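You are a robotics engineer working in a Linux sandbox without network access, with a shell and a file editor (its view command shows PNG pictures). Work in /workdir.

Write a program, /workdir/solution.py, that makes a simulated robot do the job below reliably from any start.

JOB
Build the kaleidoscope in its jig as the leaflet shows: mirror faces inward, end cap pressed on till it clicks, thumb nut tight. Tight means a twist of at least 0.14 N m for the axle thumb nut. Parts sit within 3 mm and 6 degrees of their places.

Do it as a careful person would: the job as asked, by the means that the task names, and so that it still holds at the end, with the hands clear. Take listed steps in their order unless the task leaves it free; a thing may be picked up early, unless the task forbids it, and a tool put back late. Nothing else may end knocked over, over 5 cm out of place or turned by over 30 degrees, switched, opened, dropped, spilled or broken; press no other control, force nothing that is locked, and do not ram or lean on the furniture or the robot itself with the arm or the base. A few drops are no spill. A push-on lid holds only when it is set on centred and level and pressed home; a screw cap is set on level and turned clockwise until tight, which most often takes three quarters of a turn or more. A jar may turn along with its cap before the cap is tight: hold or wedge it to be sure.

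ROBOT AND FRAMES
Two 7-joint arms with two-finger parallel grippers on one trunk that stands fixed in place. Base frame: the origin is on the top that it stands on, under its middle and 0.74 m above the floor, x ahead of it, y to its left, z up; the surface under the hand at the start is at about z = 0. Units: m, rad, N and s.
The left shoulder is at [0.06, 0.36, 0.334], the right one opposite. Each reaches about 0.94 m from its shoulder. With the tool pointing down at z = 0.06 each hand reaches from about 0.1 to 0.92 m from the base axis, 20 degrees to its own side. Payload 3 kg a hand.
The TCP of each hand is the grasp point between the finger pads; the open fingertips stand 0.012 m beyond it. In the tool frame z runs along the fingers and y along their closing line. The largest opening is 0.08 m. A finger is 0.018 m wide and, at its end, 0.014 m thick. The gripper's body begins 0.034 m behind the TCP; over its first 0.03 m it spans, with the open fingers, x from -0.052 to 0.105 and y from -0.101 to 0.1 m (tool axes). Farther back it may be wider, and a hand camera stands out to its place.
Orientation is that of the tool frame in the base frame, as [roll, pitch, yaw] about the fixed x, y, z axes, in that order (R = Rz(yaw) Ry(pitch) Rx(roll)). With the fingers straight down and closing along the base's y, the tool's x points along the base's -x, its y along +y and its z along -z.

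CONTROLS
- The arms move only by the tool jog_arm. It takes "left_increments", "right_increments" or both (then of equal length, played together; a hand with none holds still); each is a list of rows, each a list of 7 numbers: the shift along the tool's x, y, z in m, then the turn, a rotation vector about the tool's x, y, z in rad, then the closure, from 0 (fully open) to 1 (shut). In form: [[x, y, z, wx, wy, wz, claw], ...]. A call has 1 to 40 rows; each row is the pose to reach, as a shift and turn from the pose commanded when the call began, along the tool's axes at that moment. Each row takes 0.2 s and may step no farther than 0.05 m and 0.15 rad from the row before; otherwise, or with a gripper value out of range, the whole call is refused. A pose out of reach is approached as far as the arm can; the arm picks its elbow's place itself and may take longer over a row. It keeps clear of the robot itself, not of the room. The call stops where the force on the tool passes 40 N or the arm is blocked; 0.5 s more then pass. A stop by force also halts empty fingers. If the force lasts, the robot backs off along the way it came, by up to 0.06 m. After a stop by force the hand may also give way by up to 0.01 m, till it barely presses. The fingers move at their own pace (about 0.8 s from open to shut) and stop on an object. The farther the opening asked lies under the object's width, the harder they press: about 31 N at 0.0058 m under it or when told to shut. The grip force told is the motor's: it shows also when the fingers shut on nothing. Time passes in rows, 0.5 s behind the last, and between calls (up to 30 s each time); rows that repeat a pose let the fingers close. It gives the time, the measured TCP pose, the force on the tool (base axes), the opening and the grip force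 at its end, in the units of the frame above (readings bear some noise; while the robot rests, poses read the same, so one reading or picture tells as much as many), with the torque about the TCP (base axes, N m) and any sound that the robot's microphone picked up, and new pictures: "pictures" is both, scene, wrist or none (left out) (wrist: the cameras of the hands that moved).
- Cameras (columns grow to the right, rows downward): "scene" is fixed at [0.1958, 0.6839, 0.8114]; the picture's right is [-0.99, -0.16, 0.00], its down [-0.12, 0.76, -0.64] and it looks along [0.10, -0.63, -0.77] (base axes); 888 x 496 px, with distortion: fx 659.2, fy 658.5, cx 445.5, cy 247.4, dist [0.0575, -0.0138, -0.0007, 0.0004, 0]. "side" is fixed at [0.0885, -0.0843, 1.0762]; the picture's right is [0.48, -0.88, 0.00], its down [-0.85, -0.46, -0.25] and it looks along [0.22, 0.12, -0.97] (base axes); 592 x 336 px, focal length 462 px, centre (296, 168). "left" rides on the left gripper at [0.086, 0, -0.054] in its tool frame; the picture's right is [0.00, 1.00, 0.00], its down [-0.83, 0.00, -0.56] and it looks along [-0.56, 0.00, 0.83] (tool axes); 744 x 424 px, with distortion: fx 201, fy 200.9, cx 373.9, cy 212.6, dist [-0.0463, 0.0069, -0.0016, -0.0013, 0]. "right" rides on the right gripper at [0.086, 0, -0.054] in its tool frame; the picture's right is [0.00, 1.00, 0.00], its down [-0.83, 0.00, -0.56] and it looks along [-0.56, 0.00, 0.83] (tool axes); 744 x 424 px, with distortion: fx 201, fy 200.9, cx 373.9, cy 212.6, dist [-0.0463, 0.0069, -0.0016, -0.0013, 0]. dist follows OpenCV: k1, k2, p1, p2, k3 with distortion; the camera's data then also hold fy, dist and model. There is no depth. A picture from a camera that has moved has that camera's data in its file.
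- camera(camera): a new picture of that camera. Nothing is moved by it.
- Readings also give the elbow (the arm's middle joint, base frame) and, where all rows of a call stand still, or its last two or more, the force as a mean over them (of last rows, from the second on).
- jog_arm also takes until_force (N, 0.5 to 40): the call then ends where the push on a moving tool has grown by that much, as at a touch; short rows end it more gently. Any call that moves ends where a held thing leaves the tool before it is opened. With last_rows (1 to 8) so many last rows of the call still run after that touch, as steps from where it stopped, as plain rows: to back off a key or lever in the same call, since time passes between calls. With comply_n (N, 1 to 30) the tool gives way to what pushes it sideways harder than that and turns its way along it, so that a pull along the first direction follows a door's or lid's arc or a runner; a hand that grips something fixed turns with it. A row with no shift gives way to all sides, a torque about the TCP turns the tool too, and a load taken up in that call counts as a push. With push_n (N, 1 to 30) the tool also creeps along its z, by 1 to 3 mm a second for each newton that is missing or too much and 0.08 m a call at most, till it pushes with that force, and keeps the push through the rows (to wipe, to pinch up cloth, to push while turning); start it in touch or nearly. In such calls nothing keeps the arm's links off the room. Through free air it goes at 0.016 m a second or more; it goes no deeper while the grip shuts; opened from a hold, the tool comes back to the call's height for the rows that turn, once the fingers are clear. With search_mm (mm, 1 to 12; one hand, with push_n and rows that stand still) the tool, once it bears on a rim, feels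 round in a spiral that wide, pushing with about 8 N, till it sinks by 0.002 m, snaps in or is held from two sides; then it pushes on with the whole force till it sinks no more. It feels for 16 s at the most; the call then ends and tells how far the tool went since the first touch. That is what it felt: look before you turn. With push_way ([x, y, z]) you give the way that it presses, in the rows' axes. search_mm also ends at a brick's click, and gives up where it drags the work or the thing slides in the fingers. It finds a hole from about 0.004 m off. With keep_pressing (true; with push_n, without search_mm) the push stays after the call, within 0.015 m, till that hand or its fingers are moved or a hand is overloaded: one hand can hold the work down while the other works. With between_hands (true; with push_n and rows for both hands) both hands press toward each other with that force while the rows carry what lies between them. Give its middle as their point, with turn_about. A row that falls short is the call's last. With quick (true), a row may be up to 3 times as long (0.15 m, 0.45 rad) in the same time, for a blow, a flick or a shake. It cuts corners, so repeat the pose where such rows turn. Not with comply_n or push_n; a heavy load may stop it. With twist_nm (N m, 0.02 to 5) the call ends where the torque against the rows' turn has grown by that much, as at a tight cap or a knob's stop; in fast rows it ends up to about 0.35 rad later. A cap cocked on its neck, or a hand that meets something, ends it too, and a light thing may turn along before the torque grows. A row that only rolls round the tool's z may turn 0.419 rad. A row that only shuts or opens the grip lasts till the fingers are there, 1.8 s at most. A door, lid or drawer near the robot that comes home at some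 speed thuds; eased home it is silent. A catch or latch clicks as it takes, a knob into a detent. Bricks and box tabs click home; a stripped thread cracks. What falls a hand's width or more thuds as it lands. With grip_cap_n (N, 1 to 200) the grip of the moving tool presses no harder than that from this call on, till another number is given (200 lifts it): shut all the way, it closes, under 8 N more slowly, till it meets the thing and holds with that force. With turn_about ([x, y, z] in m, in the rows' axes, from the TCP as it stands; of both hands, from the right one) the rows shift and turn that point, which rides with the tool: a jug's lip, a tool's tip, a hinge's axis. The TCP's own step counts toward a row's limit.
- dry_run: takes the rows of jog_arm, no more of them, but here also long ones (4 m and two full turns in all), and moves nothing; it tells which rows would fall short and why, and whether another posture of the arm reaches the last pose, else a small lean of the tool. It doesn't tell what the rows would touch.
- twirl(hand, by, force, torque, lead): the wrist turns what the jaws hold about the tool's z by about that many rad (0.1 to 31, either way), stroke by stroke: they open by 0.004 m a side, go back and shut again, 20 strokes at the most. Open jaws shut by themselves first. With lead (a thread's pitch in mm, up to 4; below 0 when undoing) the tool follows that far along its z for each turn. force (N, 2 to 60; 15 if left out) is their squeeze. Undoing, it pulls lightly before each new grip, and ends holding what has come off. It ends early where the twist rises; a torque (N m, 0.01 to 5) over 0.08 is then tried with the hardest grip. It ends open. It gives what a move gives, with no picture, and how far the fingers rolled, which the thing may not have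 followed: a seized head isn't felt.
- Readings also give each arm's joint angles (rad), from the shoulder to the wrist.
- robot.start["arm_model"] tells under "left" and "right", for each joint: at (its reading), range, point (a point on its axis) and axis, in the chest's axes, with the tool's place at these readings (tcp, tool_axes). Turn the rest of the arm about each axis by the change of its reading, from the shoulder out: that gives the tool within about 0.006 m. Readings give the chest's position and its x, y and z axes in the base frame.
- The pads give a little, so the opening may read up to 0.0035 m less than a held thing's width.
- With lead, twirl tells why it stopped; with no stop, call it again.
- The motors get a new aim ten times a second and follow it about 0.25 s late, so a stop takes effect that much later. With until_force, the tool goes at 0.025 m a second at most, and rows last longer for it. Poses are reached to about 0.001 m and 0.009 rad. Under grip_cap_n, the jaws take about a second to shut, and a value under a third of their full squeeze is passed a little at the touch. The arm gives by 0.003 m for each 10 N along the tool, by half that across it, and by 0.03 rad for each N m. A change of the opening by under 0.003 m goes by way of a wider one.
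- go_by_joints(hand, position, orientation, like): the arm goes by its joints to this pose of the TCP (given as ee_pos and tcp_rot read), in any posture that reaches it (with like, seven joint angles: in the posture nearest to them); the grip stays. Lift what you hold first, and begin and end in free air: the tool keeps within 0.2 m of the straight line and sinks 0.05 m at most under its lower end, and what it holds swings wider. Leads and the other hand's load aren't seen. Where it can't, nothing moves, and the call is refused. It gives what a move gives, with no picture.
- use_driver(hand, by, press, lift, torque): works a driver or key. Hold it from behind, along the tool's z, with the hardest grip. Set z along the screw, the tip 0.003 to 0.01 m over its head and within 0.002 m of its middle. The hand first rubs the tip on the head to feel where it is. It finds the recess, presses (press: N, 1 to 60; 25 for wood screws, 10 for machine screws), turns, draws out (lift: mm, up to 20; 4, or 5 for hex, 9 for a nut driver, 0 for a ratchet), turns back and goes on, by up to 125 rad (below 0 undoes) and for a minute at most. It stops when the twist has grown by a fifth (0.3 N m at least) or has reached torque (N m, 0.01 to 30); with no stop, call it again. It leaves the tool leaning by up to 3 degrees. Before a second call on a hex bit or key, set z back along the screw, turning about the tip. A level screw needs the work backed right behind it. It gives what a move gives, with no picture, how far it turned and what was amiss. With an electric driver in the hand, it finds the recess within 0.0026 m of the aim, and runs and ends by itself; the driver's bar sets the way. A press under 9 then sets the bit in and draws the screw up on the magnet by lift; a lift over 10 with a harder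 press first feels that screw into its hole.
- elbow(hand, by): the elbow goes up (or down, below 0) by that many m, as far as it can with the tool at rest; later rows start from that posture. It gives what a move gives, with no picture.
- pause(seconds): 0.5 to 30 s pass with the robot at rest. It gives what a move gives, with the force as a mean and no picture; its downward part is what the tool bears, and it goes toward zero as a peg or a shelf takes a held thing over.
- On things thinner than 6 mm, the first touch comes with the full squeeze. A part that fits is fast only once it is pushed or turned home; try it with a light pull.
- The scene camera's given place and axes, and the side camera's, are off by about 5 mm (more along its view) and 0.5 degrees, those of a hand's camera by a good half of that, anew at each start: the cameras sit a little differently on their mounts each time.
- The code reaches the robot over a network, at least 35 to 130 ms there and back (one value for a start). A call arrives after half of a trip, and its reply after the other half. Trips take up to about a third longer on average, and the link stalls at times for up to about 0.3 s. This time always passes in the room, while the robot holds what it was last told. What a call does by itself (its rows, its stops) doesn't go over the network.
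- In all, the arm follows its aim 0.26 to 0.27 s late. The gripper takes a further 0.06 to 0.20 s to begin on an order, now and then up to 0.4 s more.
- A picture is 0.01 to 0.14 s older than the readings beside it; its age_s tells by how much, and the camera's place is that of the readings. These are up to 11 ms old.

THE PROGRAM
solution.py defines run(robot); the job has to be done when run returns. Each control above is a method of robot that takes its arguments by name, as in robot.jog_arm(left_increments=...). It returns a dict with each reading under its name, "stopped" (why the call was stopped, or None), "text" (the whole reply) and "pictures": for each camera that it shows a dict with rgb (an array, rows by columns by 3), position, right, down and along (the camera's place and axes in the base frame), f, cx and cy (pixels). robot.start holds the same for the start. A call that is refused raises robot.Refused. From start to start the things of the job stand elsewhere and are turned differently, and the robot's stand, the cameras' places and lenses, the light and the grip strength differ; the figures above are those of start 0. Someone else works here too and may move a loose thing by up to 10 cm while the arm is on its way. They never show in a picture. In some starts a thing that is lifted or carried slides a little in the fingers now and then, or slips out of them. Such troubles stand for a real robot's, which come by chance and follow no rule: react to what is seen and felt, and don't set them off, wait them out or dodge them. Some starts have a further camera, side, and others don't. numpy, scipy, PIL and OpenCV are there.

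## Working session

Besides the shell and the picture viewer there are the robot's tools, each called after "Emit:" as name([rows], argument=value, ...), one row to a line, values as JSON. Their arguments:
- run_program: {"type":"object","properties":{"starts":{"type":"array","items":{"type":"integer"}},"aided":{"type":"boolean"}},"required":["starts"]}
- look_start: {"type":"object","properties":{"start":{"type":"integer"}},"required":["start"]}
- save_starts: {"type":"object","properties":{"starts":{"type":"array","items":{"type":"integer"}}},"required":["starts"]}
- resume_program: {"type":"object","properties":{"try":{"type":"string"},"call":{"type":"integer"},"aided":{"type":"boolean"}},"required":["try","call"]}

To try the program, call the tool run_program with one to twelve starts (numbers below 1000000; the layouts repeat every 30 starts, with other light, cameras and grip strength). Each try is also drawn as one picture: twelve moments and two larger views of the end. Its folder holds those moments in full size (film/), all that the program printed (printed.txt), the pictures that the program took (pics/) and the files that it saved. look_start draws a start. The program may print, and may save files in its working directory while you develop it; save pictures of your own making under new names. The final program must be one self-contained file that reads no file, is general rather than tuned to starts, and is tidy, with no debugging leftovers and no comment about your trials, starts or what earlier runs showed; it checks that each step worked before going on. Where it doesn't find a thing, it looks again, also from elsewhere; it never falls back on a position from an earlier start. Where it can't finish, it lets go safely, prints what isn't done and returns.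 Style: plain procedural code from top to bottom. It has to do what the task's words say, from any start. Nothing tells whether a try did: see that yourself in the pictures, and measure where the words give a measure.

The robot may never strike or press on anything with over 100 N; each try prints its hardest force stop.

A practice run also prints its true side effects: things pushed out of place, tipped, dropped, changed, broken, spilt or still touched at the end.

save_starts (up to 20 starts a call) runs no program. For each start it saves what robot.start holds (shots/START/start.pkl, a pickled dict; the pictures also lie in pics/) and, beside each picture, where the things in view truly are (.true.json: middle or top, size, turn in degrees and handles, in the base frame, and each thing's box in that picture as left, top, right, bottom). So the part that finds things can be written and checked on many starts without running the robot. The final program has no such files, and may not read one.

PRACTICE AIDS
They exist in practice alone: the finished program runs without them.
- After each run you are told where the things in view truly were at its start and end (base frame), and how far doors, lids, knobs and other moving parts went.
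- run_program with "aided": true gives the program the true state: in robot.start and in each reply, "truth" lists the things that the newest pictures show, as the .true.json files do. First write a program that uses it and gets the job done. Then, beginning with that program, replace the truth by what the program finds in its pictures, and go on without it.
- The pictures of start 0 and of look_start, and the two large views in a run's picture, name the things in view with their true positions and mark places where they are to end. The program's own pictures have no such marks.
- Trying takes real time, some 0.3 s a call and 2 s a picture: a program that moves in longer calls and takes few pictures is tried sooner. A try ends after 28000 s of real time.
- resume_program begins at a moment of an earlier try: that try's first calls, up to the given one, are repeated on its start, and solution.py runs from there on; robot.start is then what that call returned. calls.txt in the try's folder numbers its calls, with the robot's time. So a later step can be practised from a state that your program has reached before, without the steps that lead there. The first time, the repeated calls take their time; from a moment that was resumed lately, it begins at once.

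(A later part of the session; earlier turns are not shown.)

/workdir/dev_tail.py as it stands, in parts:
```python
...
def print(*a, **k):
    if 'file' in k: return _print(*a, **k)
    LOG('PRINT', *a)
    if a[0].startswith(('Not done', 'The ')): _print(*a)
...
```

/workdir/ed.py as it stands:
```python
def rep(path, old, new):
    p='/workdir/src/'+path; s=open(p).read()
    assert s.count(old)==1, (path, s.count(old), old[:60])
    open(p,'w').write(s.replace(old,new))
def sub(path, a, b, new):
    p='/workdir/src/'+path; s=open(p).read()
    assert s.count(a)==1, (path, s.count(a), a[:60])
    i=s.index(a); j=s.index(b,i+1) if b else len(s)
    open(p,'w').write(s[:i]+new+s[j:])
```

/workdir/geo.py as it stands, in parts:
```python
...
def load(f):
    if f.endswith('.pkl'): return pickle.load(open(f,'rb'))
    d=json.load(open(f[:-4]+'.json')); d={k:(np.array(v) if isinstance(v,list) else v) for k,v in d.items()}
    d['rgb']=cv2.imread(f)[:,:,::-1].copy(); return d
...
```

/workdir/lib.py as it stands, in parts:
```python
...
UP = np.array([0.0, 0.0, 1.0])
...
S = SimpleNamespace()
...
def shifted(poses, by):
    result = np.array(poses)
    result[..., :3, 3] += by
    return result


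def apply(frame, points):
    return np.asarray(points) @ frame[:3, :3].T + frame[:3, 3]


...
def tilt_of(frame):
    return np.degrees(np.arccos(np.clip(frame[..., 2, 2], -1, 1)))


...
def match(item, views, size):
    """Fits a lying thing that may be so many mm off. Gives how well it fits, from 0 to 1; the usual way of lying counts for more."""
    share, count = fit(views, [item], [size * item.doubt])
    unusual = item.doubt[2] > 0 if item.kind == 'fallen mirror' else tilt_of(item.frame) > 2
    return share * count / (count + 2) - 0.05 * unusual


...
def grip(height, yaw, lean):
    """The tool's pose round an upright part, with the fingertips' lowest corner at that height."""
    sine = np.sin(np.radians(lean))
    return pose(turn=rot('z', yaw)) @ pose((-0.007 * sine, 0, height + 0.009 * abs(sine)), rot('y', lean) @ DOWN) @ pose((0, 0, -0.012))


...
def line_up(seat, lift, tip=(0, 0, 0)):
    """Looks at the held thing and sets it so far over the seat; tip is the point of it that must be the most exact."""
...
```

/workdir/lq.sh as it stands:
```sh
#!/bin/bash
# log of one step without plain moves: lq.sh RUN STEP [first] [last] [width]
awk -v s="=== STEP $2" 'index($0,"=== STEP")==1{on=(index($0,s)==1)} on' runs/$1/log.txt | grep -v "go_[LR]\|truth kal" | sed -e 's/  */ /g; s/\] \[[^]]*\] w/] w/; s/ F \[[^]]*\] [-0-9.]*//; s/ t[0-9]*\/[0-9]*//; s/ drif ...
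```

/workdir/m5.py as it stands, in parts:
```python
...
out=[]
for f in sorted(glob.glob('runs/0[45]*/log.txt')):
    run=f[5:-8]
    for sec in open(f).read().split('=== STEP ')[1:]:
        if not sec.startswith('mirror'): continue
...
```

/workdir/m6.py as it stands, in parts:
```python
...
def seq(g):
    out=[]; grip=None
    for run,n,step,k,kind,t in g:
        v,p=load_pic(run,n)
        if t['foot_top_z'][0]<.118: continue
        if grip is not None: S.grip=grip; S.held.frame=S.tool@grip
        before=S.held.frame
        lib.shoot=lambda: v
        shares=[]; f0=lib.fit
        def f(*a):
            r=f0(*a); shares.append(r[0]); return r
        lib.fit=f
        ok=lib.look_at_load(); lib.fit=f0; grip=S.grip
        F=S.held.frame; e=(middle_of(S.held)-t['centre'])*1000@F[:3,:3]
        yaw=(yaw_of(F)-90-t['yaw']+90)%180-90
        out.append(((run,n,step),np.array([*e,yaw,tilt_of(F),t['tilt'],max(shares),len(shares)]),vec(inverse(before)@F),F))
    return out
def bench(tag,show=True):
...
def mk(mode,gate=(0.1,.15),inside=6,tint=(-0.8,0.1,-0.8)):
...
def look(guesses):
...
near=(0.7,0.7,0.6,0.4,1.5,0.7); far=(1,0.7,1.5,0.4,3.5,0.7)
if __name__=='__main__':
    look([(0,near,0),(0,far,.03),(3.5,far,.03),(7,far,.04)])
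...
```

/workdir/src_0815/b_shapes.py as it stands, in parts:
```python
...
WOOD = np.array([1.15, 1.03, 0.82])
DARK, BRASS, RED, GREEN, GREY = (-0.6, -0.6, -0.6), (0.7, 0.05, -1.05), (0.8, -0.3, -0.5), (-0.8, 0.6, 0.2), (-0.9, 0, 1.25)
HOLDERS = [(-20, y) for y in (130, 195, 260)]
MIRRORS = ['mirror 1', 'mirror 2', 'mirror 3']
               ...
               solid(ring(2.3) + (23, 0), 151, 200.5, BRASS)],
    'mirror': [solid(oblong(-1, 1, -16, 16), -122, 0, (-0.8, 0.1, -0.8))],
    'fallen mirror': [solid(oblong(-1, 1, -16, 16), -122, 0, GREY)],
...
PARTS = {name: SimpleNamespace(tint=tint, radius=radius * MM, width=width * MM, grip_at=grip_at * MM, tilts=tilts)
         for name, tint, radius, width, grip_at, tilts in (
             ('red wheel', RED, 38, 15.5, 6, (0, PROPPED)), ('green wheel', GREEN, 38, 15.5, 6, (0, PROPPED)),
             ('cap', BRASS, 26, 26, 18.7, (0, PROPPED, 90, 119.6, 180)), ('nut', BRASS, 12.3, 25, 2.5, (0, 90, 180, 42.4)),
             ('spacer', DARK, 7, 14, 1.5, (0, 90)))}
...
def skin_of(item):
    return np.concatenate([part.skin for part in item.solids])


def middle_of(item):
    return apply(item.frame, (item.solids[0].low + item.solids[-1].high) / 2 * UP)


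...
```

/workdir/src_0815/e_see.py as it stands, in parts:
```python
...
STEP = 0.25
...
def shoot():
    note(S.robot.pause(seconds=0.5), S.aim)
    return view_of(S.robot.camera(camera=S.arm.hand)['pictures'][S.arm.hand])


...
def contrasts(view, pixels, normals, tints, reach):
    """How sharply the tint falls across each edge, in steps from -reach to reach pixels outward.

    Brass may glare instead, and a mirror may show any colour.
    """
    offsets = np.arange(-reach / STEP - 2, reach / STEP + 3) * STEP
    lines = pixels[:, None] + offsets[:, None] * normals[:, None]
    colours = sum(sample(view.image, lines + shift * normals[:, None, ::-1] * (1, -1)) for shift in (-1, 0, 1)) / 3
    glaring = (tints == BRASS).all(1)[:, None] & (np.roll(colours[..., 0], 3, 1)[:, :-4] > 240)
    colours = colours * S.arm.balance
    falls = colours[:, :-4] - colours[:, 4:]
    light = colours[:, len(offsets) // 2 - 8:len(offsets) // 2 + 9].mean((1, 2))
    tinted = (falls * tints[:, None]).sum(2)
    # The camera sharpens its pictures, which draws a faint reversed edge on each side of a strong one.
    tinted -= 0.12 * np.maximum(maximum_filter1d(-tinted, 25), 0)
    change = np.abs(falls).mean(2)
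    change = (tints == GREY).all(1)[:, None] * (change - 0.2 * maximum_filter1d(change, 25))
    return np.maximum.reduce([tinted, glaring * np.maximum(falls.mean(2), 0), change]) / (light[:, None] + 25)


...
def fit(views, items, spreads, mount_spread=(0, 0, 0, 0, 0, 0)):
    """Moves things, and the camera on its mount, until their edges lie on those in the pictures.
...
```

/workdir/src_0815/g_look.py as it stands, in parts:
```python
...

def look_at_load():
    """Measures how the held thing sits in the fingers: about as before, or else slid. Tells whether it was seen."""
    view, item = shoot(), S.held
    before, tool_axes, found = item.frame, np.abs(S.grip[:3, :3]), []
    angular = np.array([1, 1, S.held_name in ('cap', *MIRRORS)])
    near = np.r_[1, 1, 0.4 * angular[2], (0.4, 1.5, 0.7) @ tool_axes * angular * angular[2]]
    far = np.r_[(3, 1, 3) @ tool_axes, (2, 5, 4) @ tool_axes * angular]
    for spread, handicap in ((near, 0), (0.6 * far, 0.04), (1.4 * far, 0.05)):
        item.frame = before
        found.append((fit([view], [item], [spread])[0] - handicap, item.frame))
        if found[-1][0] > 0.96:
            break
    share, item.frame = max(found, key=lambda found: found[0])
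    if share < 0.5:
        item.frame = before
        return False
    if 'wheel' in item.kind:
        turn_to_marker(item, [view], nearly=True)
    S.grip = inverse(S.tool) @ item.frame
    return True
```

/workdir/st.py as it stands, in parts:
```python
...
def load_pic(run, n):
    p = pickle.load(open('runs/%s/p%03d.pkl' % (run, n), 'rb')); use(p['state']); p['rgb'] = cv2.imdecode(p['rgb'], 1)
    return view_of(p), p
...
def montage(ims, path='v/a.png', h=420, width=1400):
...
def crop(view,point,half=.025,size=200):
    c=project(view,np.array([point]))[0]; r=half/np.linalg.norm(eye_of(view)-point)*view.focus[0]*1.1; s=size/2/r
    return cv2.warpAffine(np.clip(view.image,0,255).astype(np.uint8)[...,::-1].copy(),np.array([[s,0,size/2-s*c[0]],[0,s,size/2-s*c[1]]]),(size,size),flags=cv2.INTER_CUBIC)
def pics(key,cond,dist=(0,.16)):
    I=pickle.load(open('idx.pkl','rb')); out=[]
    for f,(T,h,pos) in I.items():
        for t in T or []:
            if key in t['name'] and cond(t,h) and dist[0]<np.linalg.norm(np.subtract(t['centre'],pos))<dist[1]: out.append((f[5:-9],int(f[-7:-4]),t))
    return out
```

```bash
cd /workdir && cat > m7.py <<'E'
from m6 import *
look([(0,near,0),(0,far,.03),(3.5,far,.04),(7,far,.05)])
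mk('two',gate=(0.03,.15)); bench('two',True)
mk('two',gate=(0.03,.15),inside=8); bench('two 8',False)
E
time python m7.py
```

```text
two mirror 1 32 mean [-0.48  0.11 -0.41 -0.17] sd [0.41 0.29 0.74 0.33] tilt err 0.41 share 0.95 min 0.90 bad 0
two mirror 2 54 mean [ 0.01  0.07  0.23 -0.14] sd [0.47 0.36 0.45 0.69] tilt err 0.35 share 0.98 min 0.95 bad 2
two mirror 3 65 mean [ 0.35  0.09  0.43 -0.08] sd [0.45 0.36 0.39 0.53] tilt err 0.41 share 0.92 min 0.81 bad 2
   ('040_start33', 14, 'mirror 2') [ 0.38 -0.37  0.36  1.5   0.22  0.    0.99  1.  ] [-0.38  0.17  0.77  0.11 -0.18 -2.48]
   ('040_start62', 14, 'mirror 2') [ 0.18 -0.29  0.97 -0.72  0.21  0.    1.    2.  ] [-0.11  0.02 -3.27 -0.02  0.03 -0.7 ]
   ('040_start62', 20, 'mirror 3') [ 1.51  0.59  0.85 -0.12  0.88  1.    0.97  4.  ] [ 0.21  0.14 -1.53  0.02  0.91  0.02]
   ('040_start66', 11, 'mirror 1') [-0.66  0.48 -1.72 -0.24  0.47  0.    0.96  1.  ] [-0.1  -0.04 -0.49  0.11 -0.37 -0.09]
   ('040_start66', 12, 'mirror 1') [-0.87 -0.01 -1.95 -0.46  0.38  0.    0.95  4.  ] [-0.12  0.17 -0.12 -0.17  0.29  0.32]
   ('040_start66', 13, 'mirror 1') [-0.75  0.41 -2.11 -0.01  0.47  0.    0.97  1.  ] [-0.16 -0.08 -0.16  0.1  -0.16 -0.03]
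   ('040_start66', 19, 'mirror 2') [-1.34  0.1  -0.41 -0.91  0.38  0.    0.99  1.  ] [-0.32  0.08  0.06 -0.08 -0.06 -0.54]
   ('040_start70', 14, 'mirror 2') [ 0.23  0.35 -0.41 -1.01  1.85  2.    0.98  4.  ] [-0.74  0.14 -5.49 -0.33  1.66  0.29]
   ('040_start70', 24, 'mirror 3') [-0.05  0.02  0.76 -0.09  3.39  4.    0.9   4.  ] [-0.05  0.12 -0.18 -0.02 -2.06  0.02]
   ('040_start70', 25, 'mirror 3') [ 1.24 -0.1   0.6  -0.09  5.47  6.    0.83  4.  ] [ 0.1  -0.16  0.07  0.15 -2.45  0.15]
   ('040_start70', 28, 'mirror 3') [ 1.42  0.2   0.56 -0.09  0.43  0.    0.86  4.  ] [ 0.12 -0.19  0.05  0.07  0.04 -0.03]
   ('050_start103', 19, 'mirror 2') [-1.42 -0.24 -0.88  0.28  0.13  1.    0.95  4.  ] [-0.37 -0.1  -0.16  0.04 -0.17 -0.41]
   ('050_start104', 9, 'mirror 1') [ 0.12 -0.01 -1.58 -0.18  0.85  1.    0.94  4.  ] [-0.3  -0.11 -0.71 -0.11 -0.87 -0.35]
   ('050_start104', 14, 'mirror 2') [-0.48  0.22  0.06 -0.29  0.38  0.    0.98  4.  ] [-0.96 -0.45 -4.1   0.47  0.17 -0.52]
   ('050_start104', 25, 'mirror 3') [ 0.67 -0.35  0.34 -1.05  3.2   4.    0.89  4.  ] [-0.24  0.12  0.01 -0.06 -3.94 -0.38]
   ('050_start104', 26, 'mirror 3') [-0.09 -0.22  0.28 -0.72  5.47  6.    0.87  4.  ] [-0.11 -0.25 -0.12  0.   -2.04 -0.08]
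   ('050_start104', 27, 'mirror 3') [ 0.33  0.46  0.11 -0.52  5.36  6.    0.9   4.  ] [-0.52  0.13  0.13  0.23 -3.06 -0.26]
   ('050_start106', 14, 'mirror 2') [-0.   -0.42  0.22 -0.28  1.73  2.    0.99  4.  ] [-0.36 -0.02 -6.45  0.09  1.88 -0.29]
   ('050_start107', 20, 'mirror 3') [0.7  0.56 1.24 0.15 0.59 1.   0.9  4.  ] [ 0.06 -0.03 -2.85  0.2   0.25  0.39]
   ('050_start107', 22, 'mirror 3') [-0.37 -0.03  0.96 -0.66  1.13  1.    0.9   4.  ] [-0.1  -0.06 -0.13  0.05 -2.16  0.05]
   ('050_start107', 23, 'mirror 3') [ 0.63  0.45  0.76 -0.13  2.37  2.    0.95  4.  ] [ 0.17 -0.08  0.14 -0.03 -3.77 -0.04]
   ('050_start107', 24, 'mirror 3') [ 0.23  0.03  1.03 -0.11  4.23  4.    0.93  4.  ] [-0.13 -0.03 -0.12  0.04 -3.53 -0.01]
   ('050_start110', 16, 'mirror 2') [-0.02  0.27  0.51 -1.05  0.03  0.    0.99  2.  ] [-0.12 -0.2  -4.2   0.21 -0.03  0.13]
   ('050_start110', 22, 'mirror 3') [ 1.1  -0.2   0.58  0.24  2.02  2.    0.98  4.  ] [-0.2   0.32 -3.69 -0.24  1.94 -0.11]
   ('050_start111', 21, 'mirror 3') [ 0.8  -0.28  0.26  0.17  1.51  2.    0.88  4.  ] [-0.35  0.08 -3.37 -0.4   1.4   0.19]
two 8 mirror 1 32 mean [-0.46  0.13 -0.21 -0.16] sd [0.37 0.3  0.54 0.34] tilt err 0.43 share 0.95 min 0.90 bad 0
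two 8 mirror 2 54 mean [-0.02  0.07  0.22 -0.17] sd [0.49 0.36 0.48 0.67] tilt err 0.35 share 0.98 min 0.95 bad 1
two 8 mirror 3 65 mean [ 0.25  0.07  0.38 -0.06] sd [0.51 0.35 0.41 0.55] tilt err 0.43 share 0.91 min 0.81 bad 2
real	0m41.353s
user	1m21.328s
sys	0m0.316s
```

```bash
cd /workdir && cat > e1.py <<'E'
from ed import *
rep('b_shapes.py',"DARK, BRASS, RED, GREEN, GREY = (-0.6, -0.6, -0.6), (0.7, 0.05, -1.05), (0.8, -0.3, -0.5), (-0.8, 0.6, 0.2), (-0.9, 0, 1.25)",
"DARK, BRASS, RED, GREEN, GREY = (-0.6, -0.6, -0.6), (0.7, 0.05, -1.05), (0.8, -0.3, -0.5), (-0.8, 0.6, 0.2), (-0.9, 0, 1.25)\nMIRROR_BACK = (-0.8, 0.1, -0.8)")
rep('b_shapes.py',"-122, 0, (-0.8, 0.1, -0.8))]","-122, 0, MIRROR_BACK)]")
rep('e_see.py',"Brass may glare instead, and a mirror may show any colour.","Brass may glare instead, and a mirror's face may show any colour. An edge of its back must have green on the inside.")
rep('e_see.py',"""    change = np.abs(falls).mean(2)
""","""    red, green, _ = np.moveaxis(np.roll(colours, 7, 1)[:, 2:-2], -1, 0)
    backing = np.maximum(tinted, falls @ (-1, 1, 0)) * np.clip(((green - red) / (green + 10) - 0.03) / 0.15, 0, 1)
    tinted = np.where((tints == MIRROR_BACK).all(1)[:, None], backing, tinted)
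    change = np.abs(falls).mean(2)
""")
sub('g_look.py','def look_at_load():',"    share, item.frame = max(found","""def look_at_load():
    \"\"\"Measures how the held thing sits in the fingers: about as before, or else sunk or swung. Tells whether it was seen.\"\"\"
    view, item = shoot(), S.held
    before, tool_axes, found = item.frame, np.abs(S.grip[:3, :3]), []
    if S.held_name in MIRRORS:
        near, far = np.array([(0.7, 0.7, 0.6, 0.4, 1.5, 0.7), (1, 0.7, 1.5, 0.4, 3.5, 0.7)])
    else:
        cornered = S.held_name == 'cap'
        near = np.r_[1, 1, cornered * np.r_[0.4, (0.4, 1.5, 0.7) @ tool_axes]]
        far = np.r_[(1.8, 0.6, 1.8) @ tool_axes, (1.2, 3, 2.4) @ tool_axes * (1, 1, cornered)]
    for sunk, spread, handicap in ((0, near, 0), (0, far, 0.04), (0.0035, far, 0.04), (0.007, far, 0.05), (0, 2.3 * far, 0.05)):
        item.frame = shifted(before, -sunk * UP)
        found.append((fit([view], [item], [spread])[0] - handicap, item.frame))
        if max(share for share, _ in found) > 0.95:
            break
""")
E
python e1.py; cat ed.py; ./build.sh; sed -n '/^def look_at_load/,/^    return True/p' src/g_look.py; cat > m8.py <<'E'
from st import *
import re,glob
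from multiprocessing import Pool
import importlib.util
def collect():
    out=[]
    for f in sorted(glob.glob('runs/0[45]*/log.txt')):
        run=f[5:-8]
        for sec in open(f).read().split('=== STEP ')[1:]:
            if sec.startswith(('mirror','surv')): continue
            for m in re.finditer(r'> line_up[^\n]*\n[^\n]*PIC (\d+) drift[^\n]*\n\s+truth',sec):
                n=int(m.group(1)); v,p=load_pic(run,n)
                if not S.held: continue
                ts=[t for t in p['truth'] if S.held_name.split()[0] in t['name']]
                if ts: out.append((run,n,S.held_name,ts[0]))
    pickle.dump(out,open('m8.pkl','wb'))
try: D=pickle.load(open('m8.pkl','rb'))
except: collect(); D=pickle.load(open('m8.pkl','rb'))
exec(re.search(r'def look_at_load.*?return True',open('src_0815/g_look.py').read(),re.S).group(0).replace('look_at_load','old_look'),vars(lib))
def one(o):
    run,n,name,t=o; res=[]
    for f in (lib.old_look,lib.look_at_load):
        v,p=load_pic(run,n); lib.shoot=lambda: v; b=S.held.frame
        ok=f(); F=S.held.frame; sk=apply(F,skin_of(S.held))
        e=(middle_of(S.held)-t['centre'])*1000
        if name=='cap': e[:2]=0
        e[2]=(sk[:,2].max()+sk[:,2].min()-sum(t['foot_top_z']))*500
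        res.append([*e,tilt_of(F),t['tilt'],ok,(F-b)[2,3]*1000])
    return res
if __name__=='__main__':
    with Pool(2) as P: R=np.array(P.map(one,D))
    for name in PARTS:
        m=np.array([o[2]==name for o in D])
        for k in (0,1): r=R[m,k]; print(name,k,m.sum(),r[:,:3].mean(0),r[:,:3].std(0),'tilt %.2f'%np.sqrt(np.mean((r[:,3]-r[:,4])**2)))
    for o,r in zip(D,R):
        if np.abs(r[:,:3]).max()>1.8 or np.abs(r[:,6]).max()>2 or not r[:,5].all(): print(o[:3],r[0],r[1])
E
time python m8.py
```

```text
def rep(path, old, new):
    p='/workdir/src/'+path; s=open(p).read()
    assert s.count(old)==1, (path, s.count(old), old[:60])
    open(p,'w').write(s.replace(old,new))
def sub(path, a, b, new):
    p='/workdir/src/'+path; s=open(p).read()
    assert s.count(a)==1, (path, s.count(a), a[:60])
    i=s.index(a); j=s.index(b,i+1) if b else len(s)
    open(p,'w').write(s[:i]+new+s[j:])
def look_at_load():
    """Measures how the held thing sits in the fingers: about as before, or else sunk or swung. Tells whether it was seen."""
    view, item = shoot(), S.held
    before, tool_axes, found = item.frame, np.abs(S.grip[:3, :3]), []
    if S.held_name in MIRRORS:
        near, far = np.array([(0.7, 0.7, 0.6, 0.4, 1.5, 0.7), (1, 0.7, 1.5, 0.4, 3.5, 0.7)])
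    else:
        cornered = S.held_name == 'cap'
        near = np.r_[1, 1, cornered * np.r_[0.4, (0.4, 1.5, 0.7) @ tool_axes]]
        far = np.r_[(1.8, 0.6, 1.8) @ tool_axes, (1.2, 3, 2.4) @ tool_axes * (1, 1, cornered)]
    for sunk, spread, handicap in ((0, near, 0), (0, far, 0.04), (0.0035, far, 0.04), (0.007, far, 0.05), (0, 2.3 * far, 0.05)):
        item.frame = shifted(before, -sunk * UP)
        found.append((fit([view], [item], [spread])[0] - handicap, item.frame))
        if max(share for share, _ in found) > 0.95:
            break
    share, item.frame = max(found, key=lambda found: found[0])
    if share < 0.5:
        item.frame = before
        return False
    if 'wheel' in item.kind:
        turn_to_marker(item, [view], nearly=True)
    S.grip = inverse(S.tool) @ item.frame
    return True
red wheel 0 20 [ 0.07 -0.    0.08] [0.41 0.39 0.26] tilt 0.38
red wheel 1 20 [ 0.07 -0.    0.08] [0.41 0.39 0.26] tilt 0.39
green wheel 0 19 [ 0.1   0.08 -0.  ] [0.44 0.41 0.28] tilt 0.42
green wheel 1 19 [ 0.1   0.08 -0.  ] [0.44 0.41 0.28] tilt 0.42
cap 0 41 [ 0.    0.   -0.48] [0.   0.   0.59] tilt 0.78
cap 1 41 [ 0.    0.   -0.53] [0.   0.   0.66] tilt 0.82
nut 0 21 [-0.09 -0.14 -0.35] [0.58 1.04 1.53] tilt 66.46
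nut 1 21 [-0.01 -0.01 -0.48] [0.4  0.71 1.7 ] tilt 67.00
spacer 0 25 [ 0.39  0.69 -0.38] [0.45 0.82 0.75] tilt 58.76
spacer 1 25 [ 0.39  0.69 -0.38] [0.45 0.82 0.75] tilt 58.76
('040_start69', 40, 'spacer') [ 0.18 -0.02  0.45  6.19 91.    1.    2.58] [ 0.18 -0.02  0.45  6.19 91.    1.    2.58]
('040_start69', 41, 'spacer') [ 1.    1.95 -1.6   0.05 97.    1.   -0.  ] [ 1.    1.95 -1.6   0.05 97.    1.   -0.  ]
('040_start69', 42, 'spacer') [ 0.82  2.4  -1.8   0.14 96.    1.    0.  ] [ 0.82  2.4  -1.8   0.14 96.    1.    0.  ]
('040_start69', 43, 'spacer') [ 1.38  1.83 -1.4   0.05 97.    1.   -0.  ] [ 1.38  1.83 -1.4   0.05 97.    1.   -0.  ]
('040_start69', 44, 'spacer') [ 0.88  2.29 -1.5   0.05 97.    1.   -0.  ] [ 0.88  2.29 -1.5   0.05 97.    1.   -0.  ]
('040_start69', 45, 'spacer') [ 0.52  2.29 -2.    0.04 97.    1.   -0.  ] [ 0.52  2.29 -2.    0.04 97.    1.   -0.  ]
('040_start70', 53, 'green wheel') [ 0.78  0.07 -0.35  0.93  0.    1.   -3.92] [ 0.78  0.07 -0.35  0.93  0.    1.   -3.92]
('050_start100', 75, 'red wheel') [ 0.96 -0.47 -0.49  0.49  0.    1.   -2.79] [ 0.95 -0.47 -0.5   0.51  0.    1.   -2.79]
('050_start100', 177, 'nut') [ -2.11  -3.83  -1.05   5.14 180.     1.    -1.33] [ -0.53  -1.43  -3.8    0.99 180.     1.    -3.88]
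('050_start102', 199, 'nut') [ -0.17  -0.13  -3.96   4.68 180.     1.    -4.72] [ -0.27   0.04  -3.86   4.27 180.     1.    -4.6 ]
('050_start106', 101, 'nut') [-0.81  1.98  1.95  0.13  0.    1.    0.  ] [-0.81  1.98  1.95  0.13  0.    1.    0.  ]
('050_start108', 105, 'red wheel') [-0.37  0.21  0.11  0.42  0.    1.   -5.81] [-0.37  0.21  0.11  0.42  0.    1.   -5.81]
('050_start110', 43, 'cap') [ 0.    0.   -1.91  0.77  1.    1.   -0.31] [ 0.    0.   -1.91  0.77  1.    1.   -0.31]
('050_start110', 50, 'cap') [ 0.    0.   -0.28  2.58  3.    1.   -2.93] [ 0.    0.   -2.46  4.69  3.    1.   -5.12]
('050_start110', 51, 'cap') [ 0.    0.   -1.97  4.32  3.    1.   -1.24] [ 0.    0.   -1.97  4.32  3.    1.   -1.24]
('050_start110', 185, 'nut') [  0.59   1.07  -5.43   2.65 180.     1.    -5.5 ] [  0.78   1.21  -5.57   2.98 180.     1.    -5.66]
real	0m13.129s
user	0m23.983s
sys	0m0.180s
```

```bash
cd /workdir && cat > t6.py <<'E'
from st import *
ims=[]
for run,n in (('050_start100',177),('050_start102',199),('050_start110',185),('050_start106',101),('040_start69',41)):
    v,p=load_pic(run,n); ims.append(crop(v,middle_of(S.held),.03,400))
montage(ims,h=400,width=2000)
E
python t6.py; grep -n "PRINT\|DROP\|find nut\|best_pose\|> p" runs/050_start102/log.txt | awk -F: '$1>'$(grep -n "=== STEP nut" runs/050_start102/log.txt | cut -d: -f1) | cut -c1-120 | head -40
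```

```text
1412:> pick nut
1415:> park
1428:    best_pose 0.96 tilt 0
1438:DROP nut at [ 359.5 -114.6  274.7]
1442:PRINT nut: the part has slipped out of the fingers
1446:> pick nut
1451:    find nut False 0.36 1 
1456:    find nut True 0.91 2 (array([ 357.4 , -131.41,   12.1 ]), 0)
1473:    best_pose 0.73 tilt 180
1475:PRINT nut: the nut does not lie as it did
1478:> pick nut
1489:    best_pose 0.74 tilt 180
1497:> put_down
1517:    find nut True 0.97 4 (array([ 296.72, -233.6 ,   12.1 ]), 0)
1518:> pick nut
1528:    best_pose 0.64 tilt 180
1530:PRINT nut: the nut does not lie as it did
1533:> pick nut
1544:    best_pose 0.69 tilt 180
1552:> put_down
1566:    find nut True 0.97 3 (array([ 298.69, -232.82,   12.1 ]), 0)
1567:> pick nut
1577:    best_pose 0.64 tilt 180
1606:    find nut False 0.41 2 
1611:    find nut False 0.40 2 
1617:    find nut False 0.34 4 
1621:    find nut False 0.25 3 
1625:> park
1627:PRINT The kaleidoscope is built.
```

View /workdir/v/a.png

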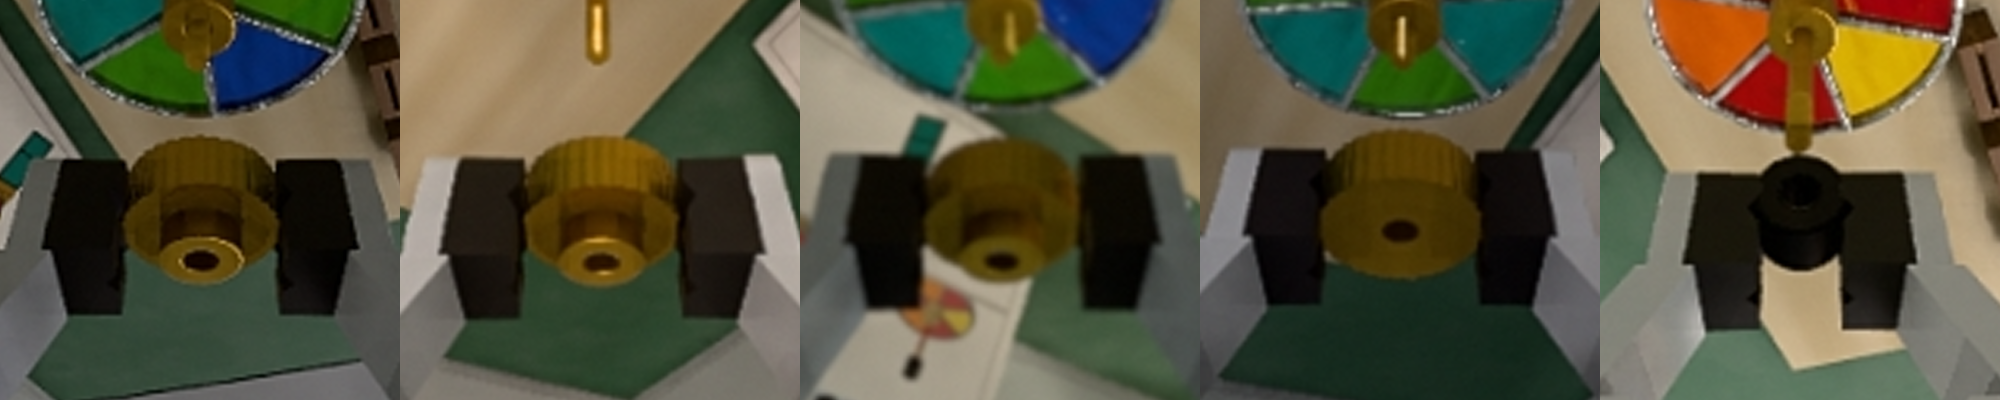

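```bash
cd /workdir && cat > t7.py <<'E'
import re,glob
for f in sorted(glob.glob('runs/0[2345]*/log.txt')):
    txt=open(f).read(); L=txt.split('\n'); out=[]
    steps=re.findall(r'=== STEP (.*) after',txt)
    for i,l in enumerate(L):
        if 'slipped out' in l and not any('DROP' in x for x in L[max(i-8,0):i]):
            mv=[x for x in L[max(i-6,0):i] if re.match(r'\s+\d+ (jog|go_|pau|twi)',x)]
            ctx=[x for x in L[:i] if x.startswith('>')]
            m=re.search(r'(\w+) t(\d+)/\d+ \[([^\]]*)\]',mv[-1]) if mv else None
            out.append('%s in %s %s'%(l[6:].split(':')[0],ctx[-1][2:12] if ctx else '',m and m.groups()))
    if out: print(f[5:-8],len(steps),out)
E
python t7.py | cut -c1-330
```

```text
032_start10 4 ["mirror 3 in pick mirro ('jog', '142', '296.6 281.6 173.3')"]
032_start11 10 ["green wheel in carry_to_s ('go_', '416', ' 230.1 -249.6  100.2')"]
032_start13 10 ["red wheel in pick red w ('jog', '279', ' 470.1 -451.    57.9')"]
032_start6 5 ["cap in carry_to_s ('go_', '180', ' 444.  -243.   195.2')"]
037_start6 8 ["red wheel in put_down ('go_L', '208', '470.4  82.4 182.5')"]
040_start45 10 ["cap in park ('jogL', '264', '417.  -79.4 105.1')", "cap in locate cap ('jogL', '293', '418.2 -81.1  69.2')", "red wheel in pick red w ('jogL', '382', ' 244.7 -400.4   92.8')"]
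040_start58 5 ["cap in carry_to_s ('go_R', '254', ' 436.3 -207.7  176.2')"]
040_start62 10 ["cap in put_down ('go_R', '228', ' 474.2 -274.2  157.6')", "room for the wheels in pick nut ('jogR', '317', '429.9  -3.8  67.1')"]
043_start2 4 ["mirror 3 in pick mirro ('jogL', '625', '450.3 305.5  87.2')"]
050_start100 10 ["nut in put_down ('go_R', '1832', ' 364.2 -176.8   81.4')", "nut in pick nut ('jogR', '1893', ' 345.2 -214.4   88.1')"]
050_start104 10 ["nut in pick nut ('jogL', '1946', ' 484.9 -294.4   78.5')"]
050_start106 10 ["cap in locate cap ('jogL', '265', '383.5  41.6 103.5')"]
050_start107 10 ["green wheel in pick green ('jogL', '702', '239.1  -8.2  90.1')"]
050_start108 10 ["spacer in pick space ('jogR', '1068', ' 460.  -218.7   71.9')"]
050_start110 10 ["spacer in locate spa ('jogR', '919', ' 420.7 -411.4   73.2')"]
050_start111 10 ["room for the wheels in pick nut ('jogR', '566', ' 431.4 -175.7   58.1')"]
050_start112 10 ["cap in carry_to_s ('go_R', '295', '318.4 -15.5 326.6')"]
```

```bash
cd /workdir && ./lq.sh 050_start102 nut 38 125 150; cat > t8.py <<'E'
from st import *
ims=[]
for n in range(182,197):
    v,p=load_pic('050_start102',n)
    t=[t for t in p['truth'] if 'nut' in t['name']]
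    if not t: continue
    t=t[0]; im=crop(v,np.array(t['centre']),.03,300); cv2.putText(im,'%d t%d lean %.0f'%(n,t['tilt'],180-tilt_of(S.tool)),(5,20),0,.7,(255,255,255),2); ims.append(im)
montage(ims,h=300,width=2100)
E
python t8.py
```

```text
 1014 jogL [ 373.1 -124.4 217.3] w37.1 {'stops so far': '1, the hardest at 40 N'} 
 1023 PIC 180
 fit nut 0.43 97 moved [-1.2 -1.82 0. 0. 0. 0. ] at [ 356.19 -133.23 12.1 ] 
 1026 PIC 181
 fit nut 0.44 194 moved [ 0.42 -0.01 0. 0. 0. 0. ] at [ 356.61 -133.24 12.1 ] 
 best_pose 0.73 tilt 180
 find cap False 0.36 1 
PRINT nut: the nut does not lie as it did
> get_clear
 1028 jogL [ 356.5 -133.2 89.7] w37.1 {'stops so far': '1, the hardest at 40 N'} 
> pick nut
 effort nut grips_for left 17.32
 effort nut grips_for right 17.48
 1029 jogL [ 356.5 -133.2 89.7] w37.1 {'stops so far': '1, the hardest at 40 N'} 
 1032 PIC 182
 fit nut 0.85 116 moved [0.08 0.19 0. 0. 0. 0. ] at [ 356.7 -132.6 26.4] 
 1035 PIC 183
 fit nut 0.79 232 moved [-0.05 -0.23 0. 0. 0. 0. ] at [ 356.74 -132.84 26.4 ] 
 best_pose 0.74 tilt 180
 find cap False 0.33 1 
 1037 jogL [ 355.5 -133.9 56. ] w37.1 u4 {'stops so far': '1, the hardest at 40 N'} 
 1039 PIC 184
 fit nut 0.84 132 moved [-0.36 0.54 0. 0. 0. 0. ] at [ 357.11 -132.3 26.4 ] 
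 1040 jogL [ 356. -133.7 27.1] w37.1 u4 {'stops so far': '1, the hardest at 40 N'} 
 1041 jogL [ 356. -133.6 27. ] w23.2 {'stops so far': '1, the hardest at 40 N'} 
 1042 jogL [ 355.4 -133. 88.7] w23.2 u10 {'stops so far': '1, the hardest at 40 N'} 
> put_down
 1044 PIC 185
 fit nut 0.66 93 moved [ 0.24 -0.05 -0. -0. 0. 0. ] at [ 356.28 -131.77 88. ] 
 fit nut 0.67 92 moved [-0.43 0.92 0.29 0.65 -1.11 0. ] at [ 356.96 -130.79 87.71] 
 fit nut 0.67 92 moved [-0.58 1.04 0.31 0.55 -1.17 0. ] at [ 357.1 -130.67 87.69] 
 1055 PIC 186
 find cap False 0.22 3 
 1056 jogL [ 315.1 -243.4 30.9] w23.2 u2 {'stops so far': '1, the hardest at 40 N'} STOP : touch
 1057 jogL [ 315.1 -243.4 30.9] w37.7 {'stops so far': '1, the hardest at 40 N'} 
 1058 jogL [ 315.7 -243.2 81.2] w37.7 u12 {'stops so far': '1, the hardest at 40 N'} 
 1060 PIC 187
 find nut True 0.97 4 (array([ 296.72, -233.6 , 12.1 ]), 0)
> pick nut
 effort nut grips_for left 0.57
 1061 jogL [ 315.8 -243.2 81.3] w37.7 {'stops so far': '1, the hardest at 40 N'} 
 1064 PIC 188
 fit nut 0.89 77 moved [-2.13 3.46 0. 0. 0. 0. ] at [ 294.58 -230.14 12.1 ] 
 1067 PIC 189
 fit nut 0.60 153 moved [-0. -0.1 0. 0. 0. 0. ] at [ 294.58 -230.24 12.1 ] 
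 best_pose 0.64 tilt 180
 find cap False 0.34 4 
PRINT nut: the nut does not lie as it did
> get_clear
 1069 jogL [ 296.6 -233.5 86.5] w37.7 {'stops so far': '1, the hardest at 40 N'} 
> pick nut
 effort nut grips_for left 16.26
 effort nut grips_for right 16.47
 1070 jogL [ 296.6 -233.5 86.5] w36.7 {'stops so far': '1, the hardest at 40 N'} 
 1073 PIC 190
 fit nut 0.79 117 moved [-0.24 0.59 0. 0. 0. 0. ] at [ 296.89 -232.84 26.4 ] 
 1076 PIC 191
 fit nut 0.75 233 moved [ 0.22 -0.2 0. 0. 0. 0. ] at [ 296.67 -233.04 26.4 ] 
 best_pose 0.69 tilt 180
 find cap False 0.00 0 
 1078 jogL [ 296.6 -230.2 56.1] w36.7 u4 {'stops so far': '1, the hardest at 40 N'} 
 1080 PIC 192
 fit nut 0.80 131 moved [-0.18 0.13 0. 0. 0. 0. ] at [ 296.85 -232.91 26.4 ] 
 1081 jogL [ 297.2 -231.1 28. ] w36.7 u4 {'stops so far': '1, the hardest at 40 N'} 
 1082 jogL [ 297.3 -231.1 28. ] w23.6 {'stops so far': '1, the hardest at 40 N'} 
 1083 jogL [ 297.8 -230.6 87.8] w23.6 u10 {'stops so far': '1, the hardest at 40 N'} 
> put_down
 1085 PIC 193
 fit nut 0.76 96 moved [-0.05 -0.68 0. 0. 0. -0. ] at [ 297.71 -233.09 86.1 ] 
 fit nut 0.77 94 moved [-0.02 -2.64 0.42 0.82 -0.17 0. ] at [ 297.69 -235.05 85.68] 
 fit nut 0.78 96 moved [-0.02 -2.76 0.44 0.78 -0.16 0. ] at [ 297.69 -235.17 85.66] 
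 1090 PIC 194
 find cap False 0.30 3 
 1091 jogL [ 316.5 -244.7 32.3] w23.6 u2 {'stops so far': '1, the hardest at 40 N'} STOP : touch
 1092 jogL [ 316.6 -244.7 32.2] w37.5 {'stops so far': '1, the hardest at 40 N'} 
 1093 jogL [ 316. -243.8 82.3] w37.5 u12 {'stops so far': '1, the hardest at 40 N'} 
 1095 PIC 195
 find nut True 0.97 3 (array([ 298.69, -232.82, 12.1 ]), 0)
> pick nut
 effort nut grips_for left 0.56
 1096 jogL [ 316. -243.8 82.1] w37.5 {'stops so far': '1, the hardest at 40 N'} 
 1099 PIC 196
 fit nut 0.90 77 moved [-2.34 3.11 0. 0. 0. 0. ] at [ 296.35 -229.71 12.1 ] 
 1102 PIC 197
 fit nut 0.61 154 moved [-0.07 -0.04 0. 0. 0. 0. ] at [ 296.28 -229.75 12.1 ] 
 best_pose 0.64 tilt 180
 find cap False 0.29 3 
 1104 jogL [ 296.7 -229.5 54.7] w37.5 u4 {'stops so far': '1, the hardest at 40 N'} 
```

View /workdir/v/a.png

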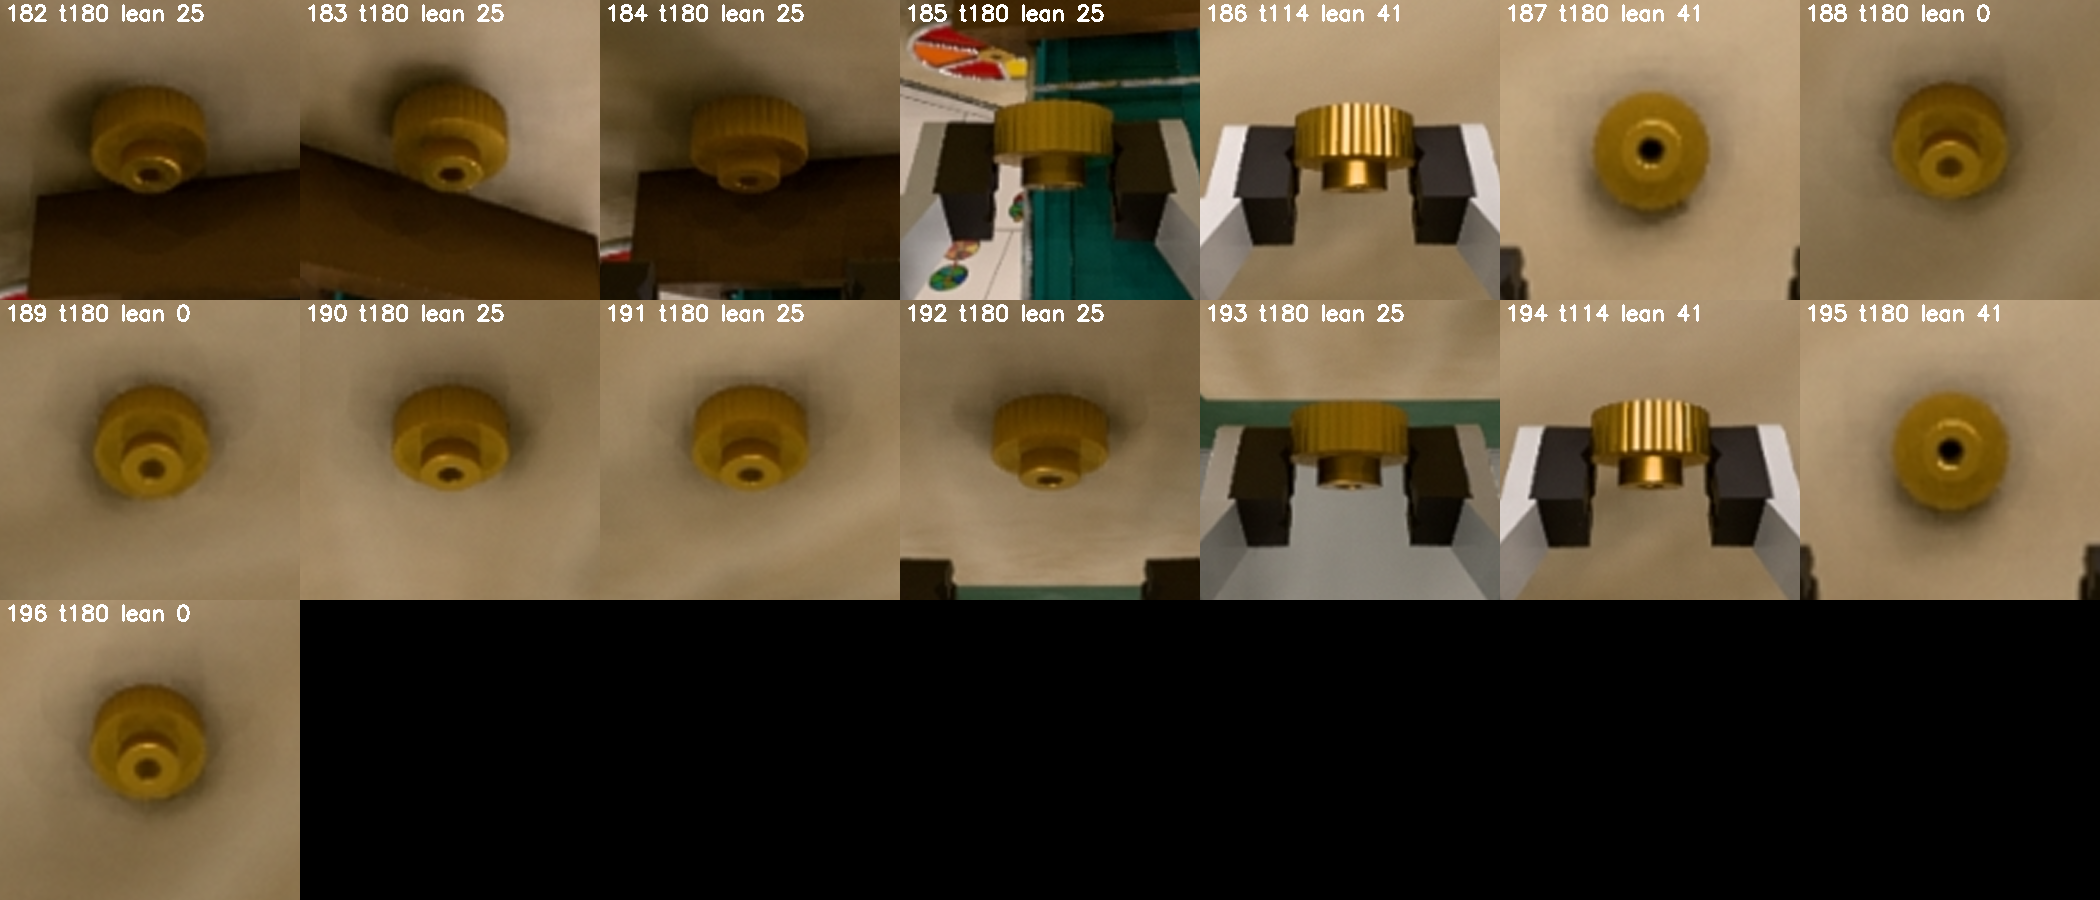

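```bash
cd /workdir && cat idx.py && python idx.py >/dev/null 2>&1; cat > t9.py <<'E'
from st import *
ims=[]
for key in ('red','green','cap'):
    L=pics(key,lambda t,h:t['tilt']>170,(0,.3)); print(key,len(L),Counter(l[0] for l in L))
    for run,n,t in L[::max(len(L)//7,1)][:7]:
        v,p=load_pic(run,n); im=crop(v,np.array(t['centre']),.05,300); cv2.putText(im,'%s %d'%(run[9:],n),(5,20),0,.7,(255,255,255),2); ims.append(im)
montage(ims,h=300,width=2100)
E
python t9.py
```

```text
import pickle,glob,os
from collections import defaultdict
I=pickle.load(open('idx.pkl','rb')) if os.path.exists('idx.pkl') else {}
for f in sorted(glob.glob('runs/*/p[0-9]*.pkl')):
    if f in I or int(f[5:8])<29: continue
    try: p=pickle.load(open(f,'rb'))
    except Exception as e: continue
    if 'state' not in p: continue
    st=p['state']; I[f]=(p['truth'],st['held'].kind if st.get('held') else None,p['position'])
pickle.dump(I,open('idx.pkl','wb'))
if __name__=='__main__':
    D=defaultdict(list)
    for f,(T,h,pos) in I.items():
        for t in T or []:
            if 'mirror' not in t['name'] and 'kal' not in t['name'] and t['tilt']>25 and t['centre'][2]<.06: D[f[5:-9],t['name'],tuple(t['centre']),t['tilt']].append(int(f[-7:-4]))
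    for k,v in D.items(): print(*k,len(v),v[-6:])
red 143 Counter({'050_start102': 91, '050_start104': 52})
green 51 Counter({'050_start102': 51})
cap 42 Counter({'050_start108': 26, '040_start58': 10, '037_start5': 6})
```

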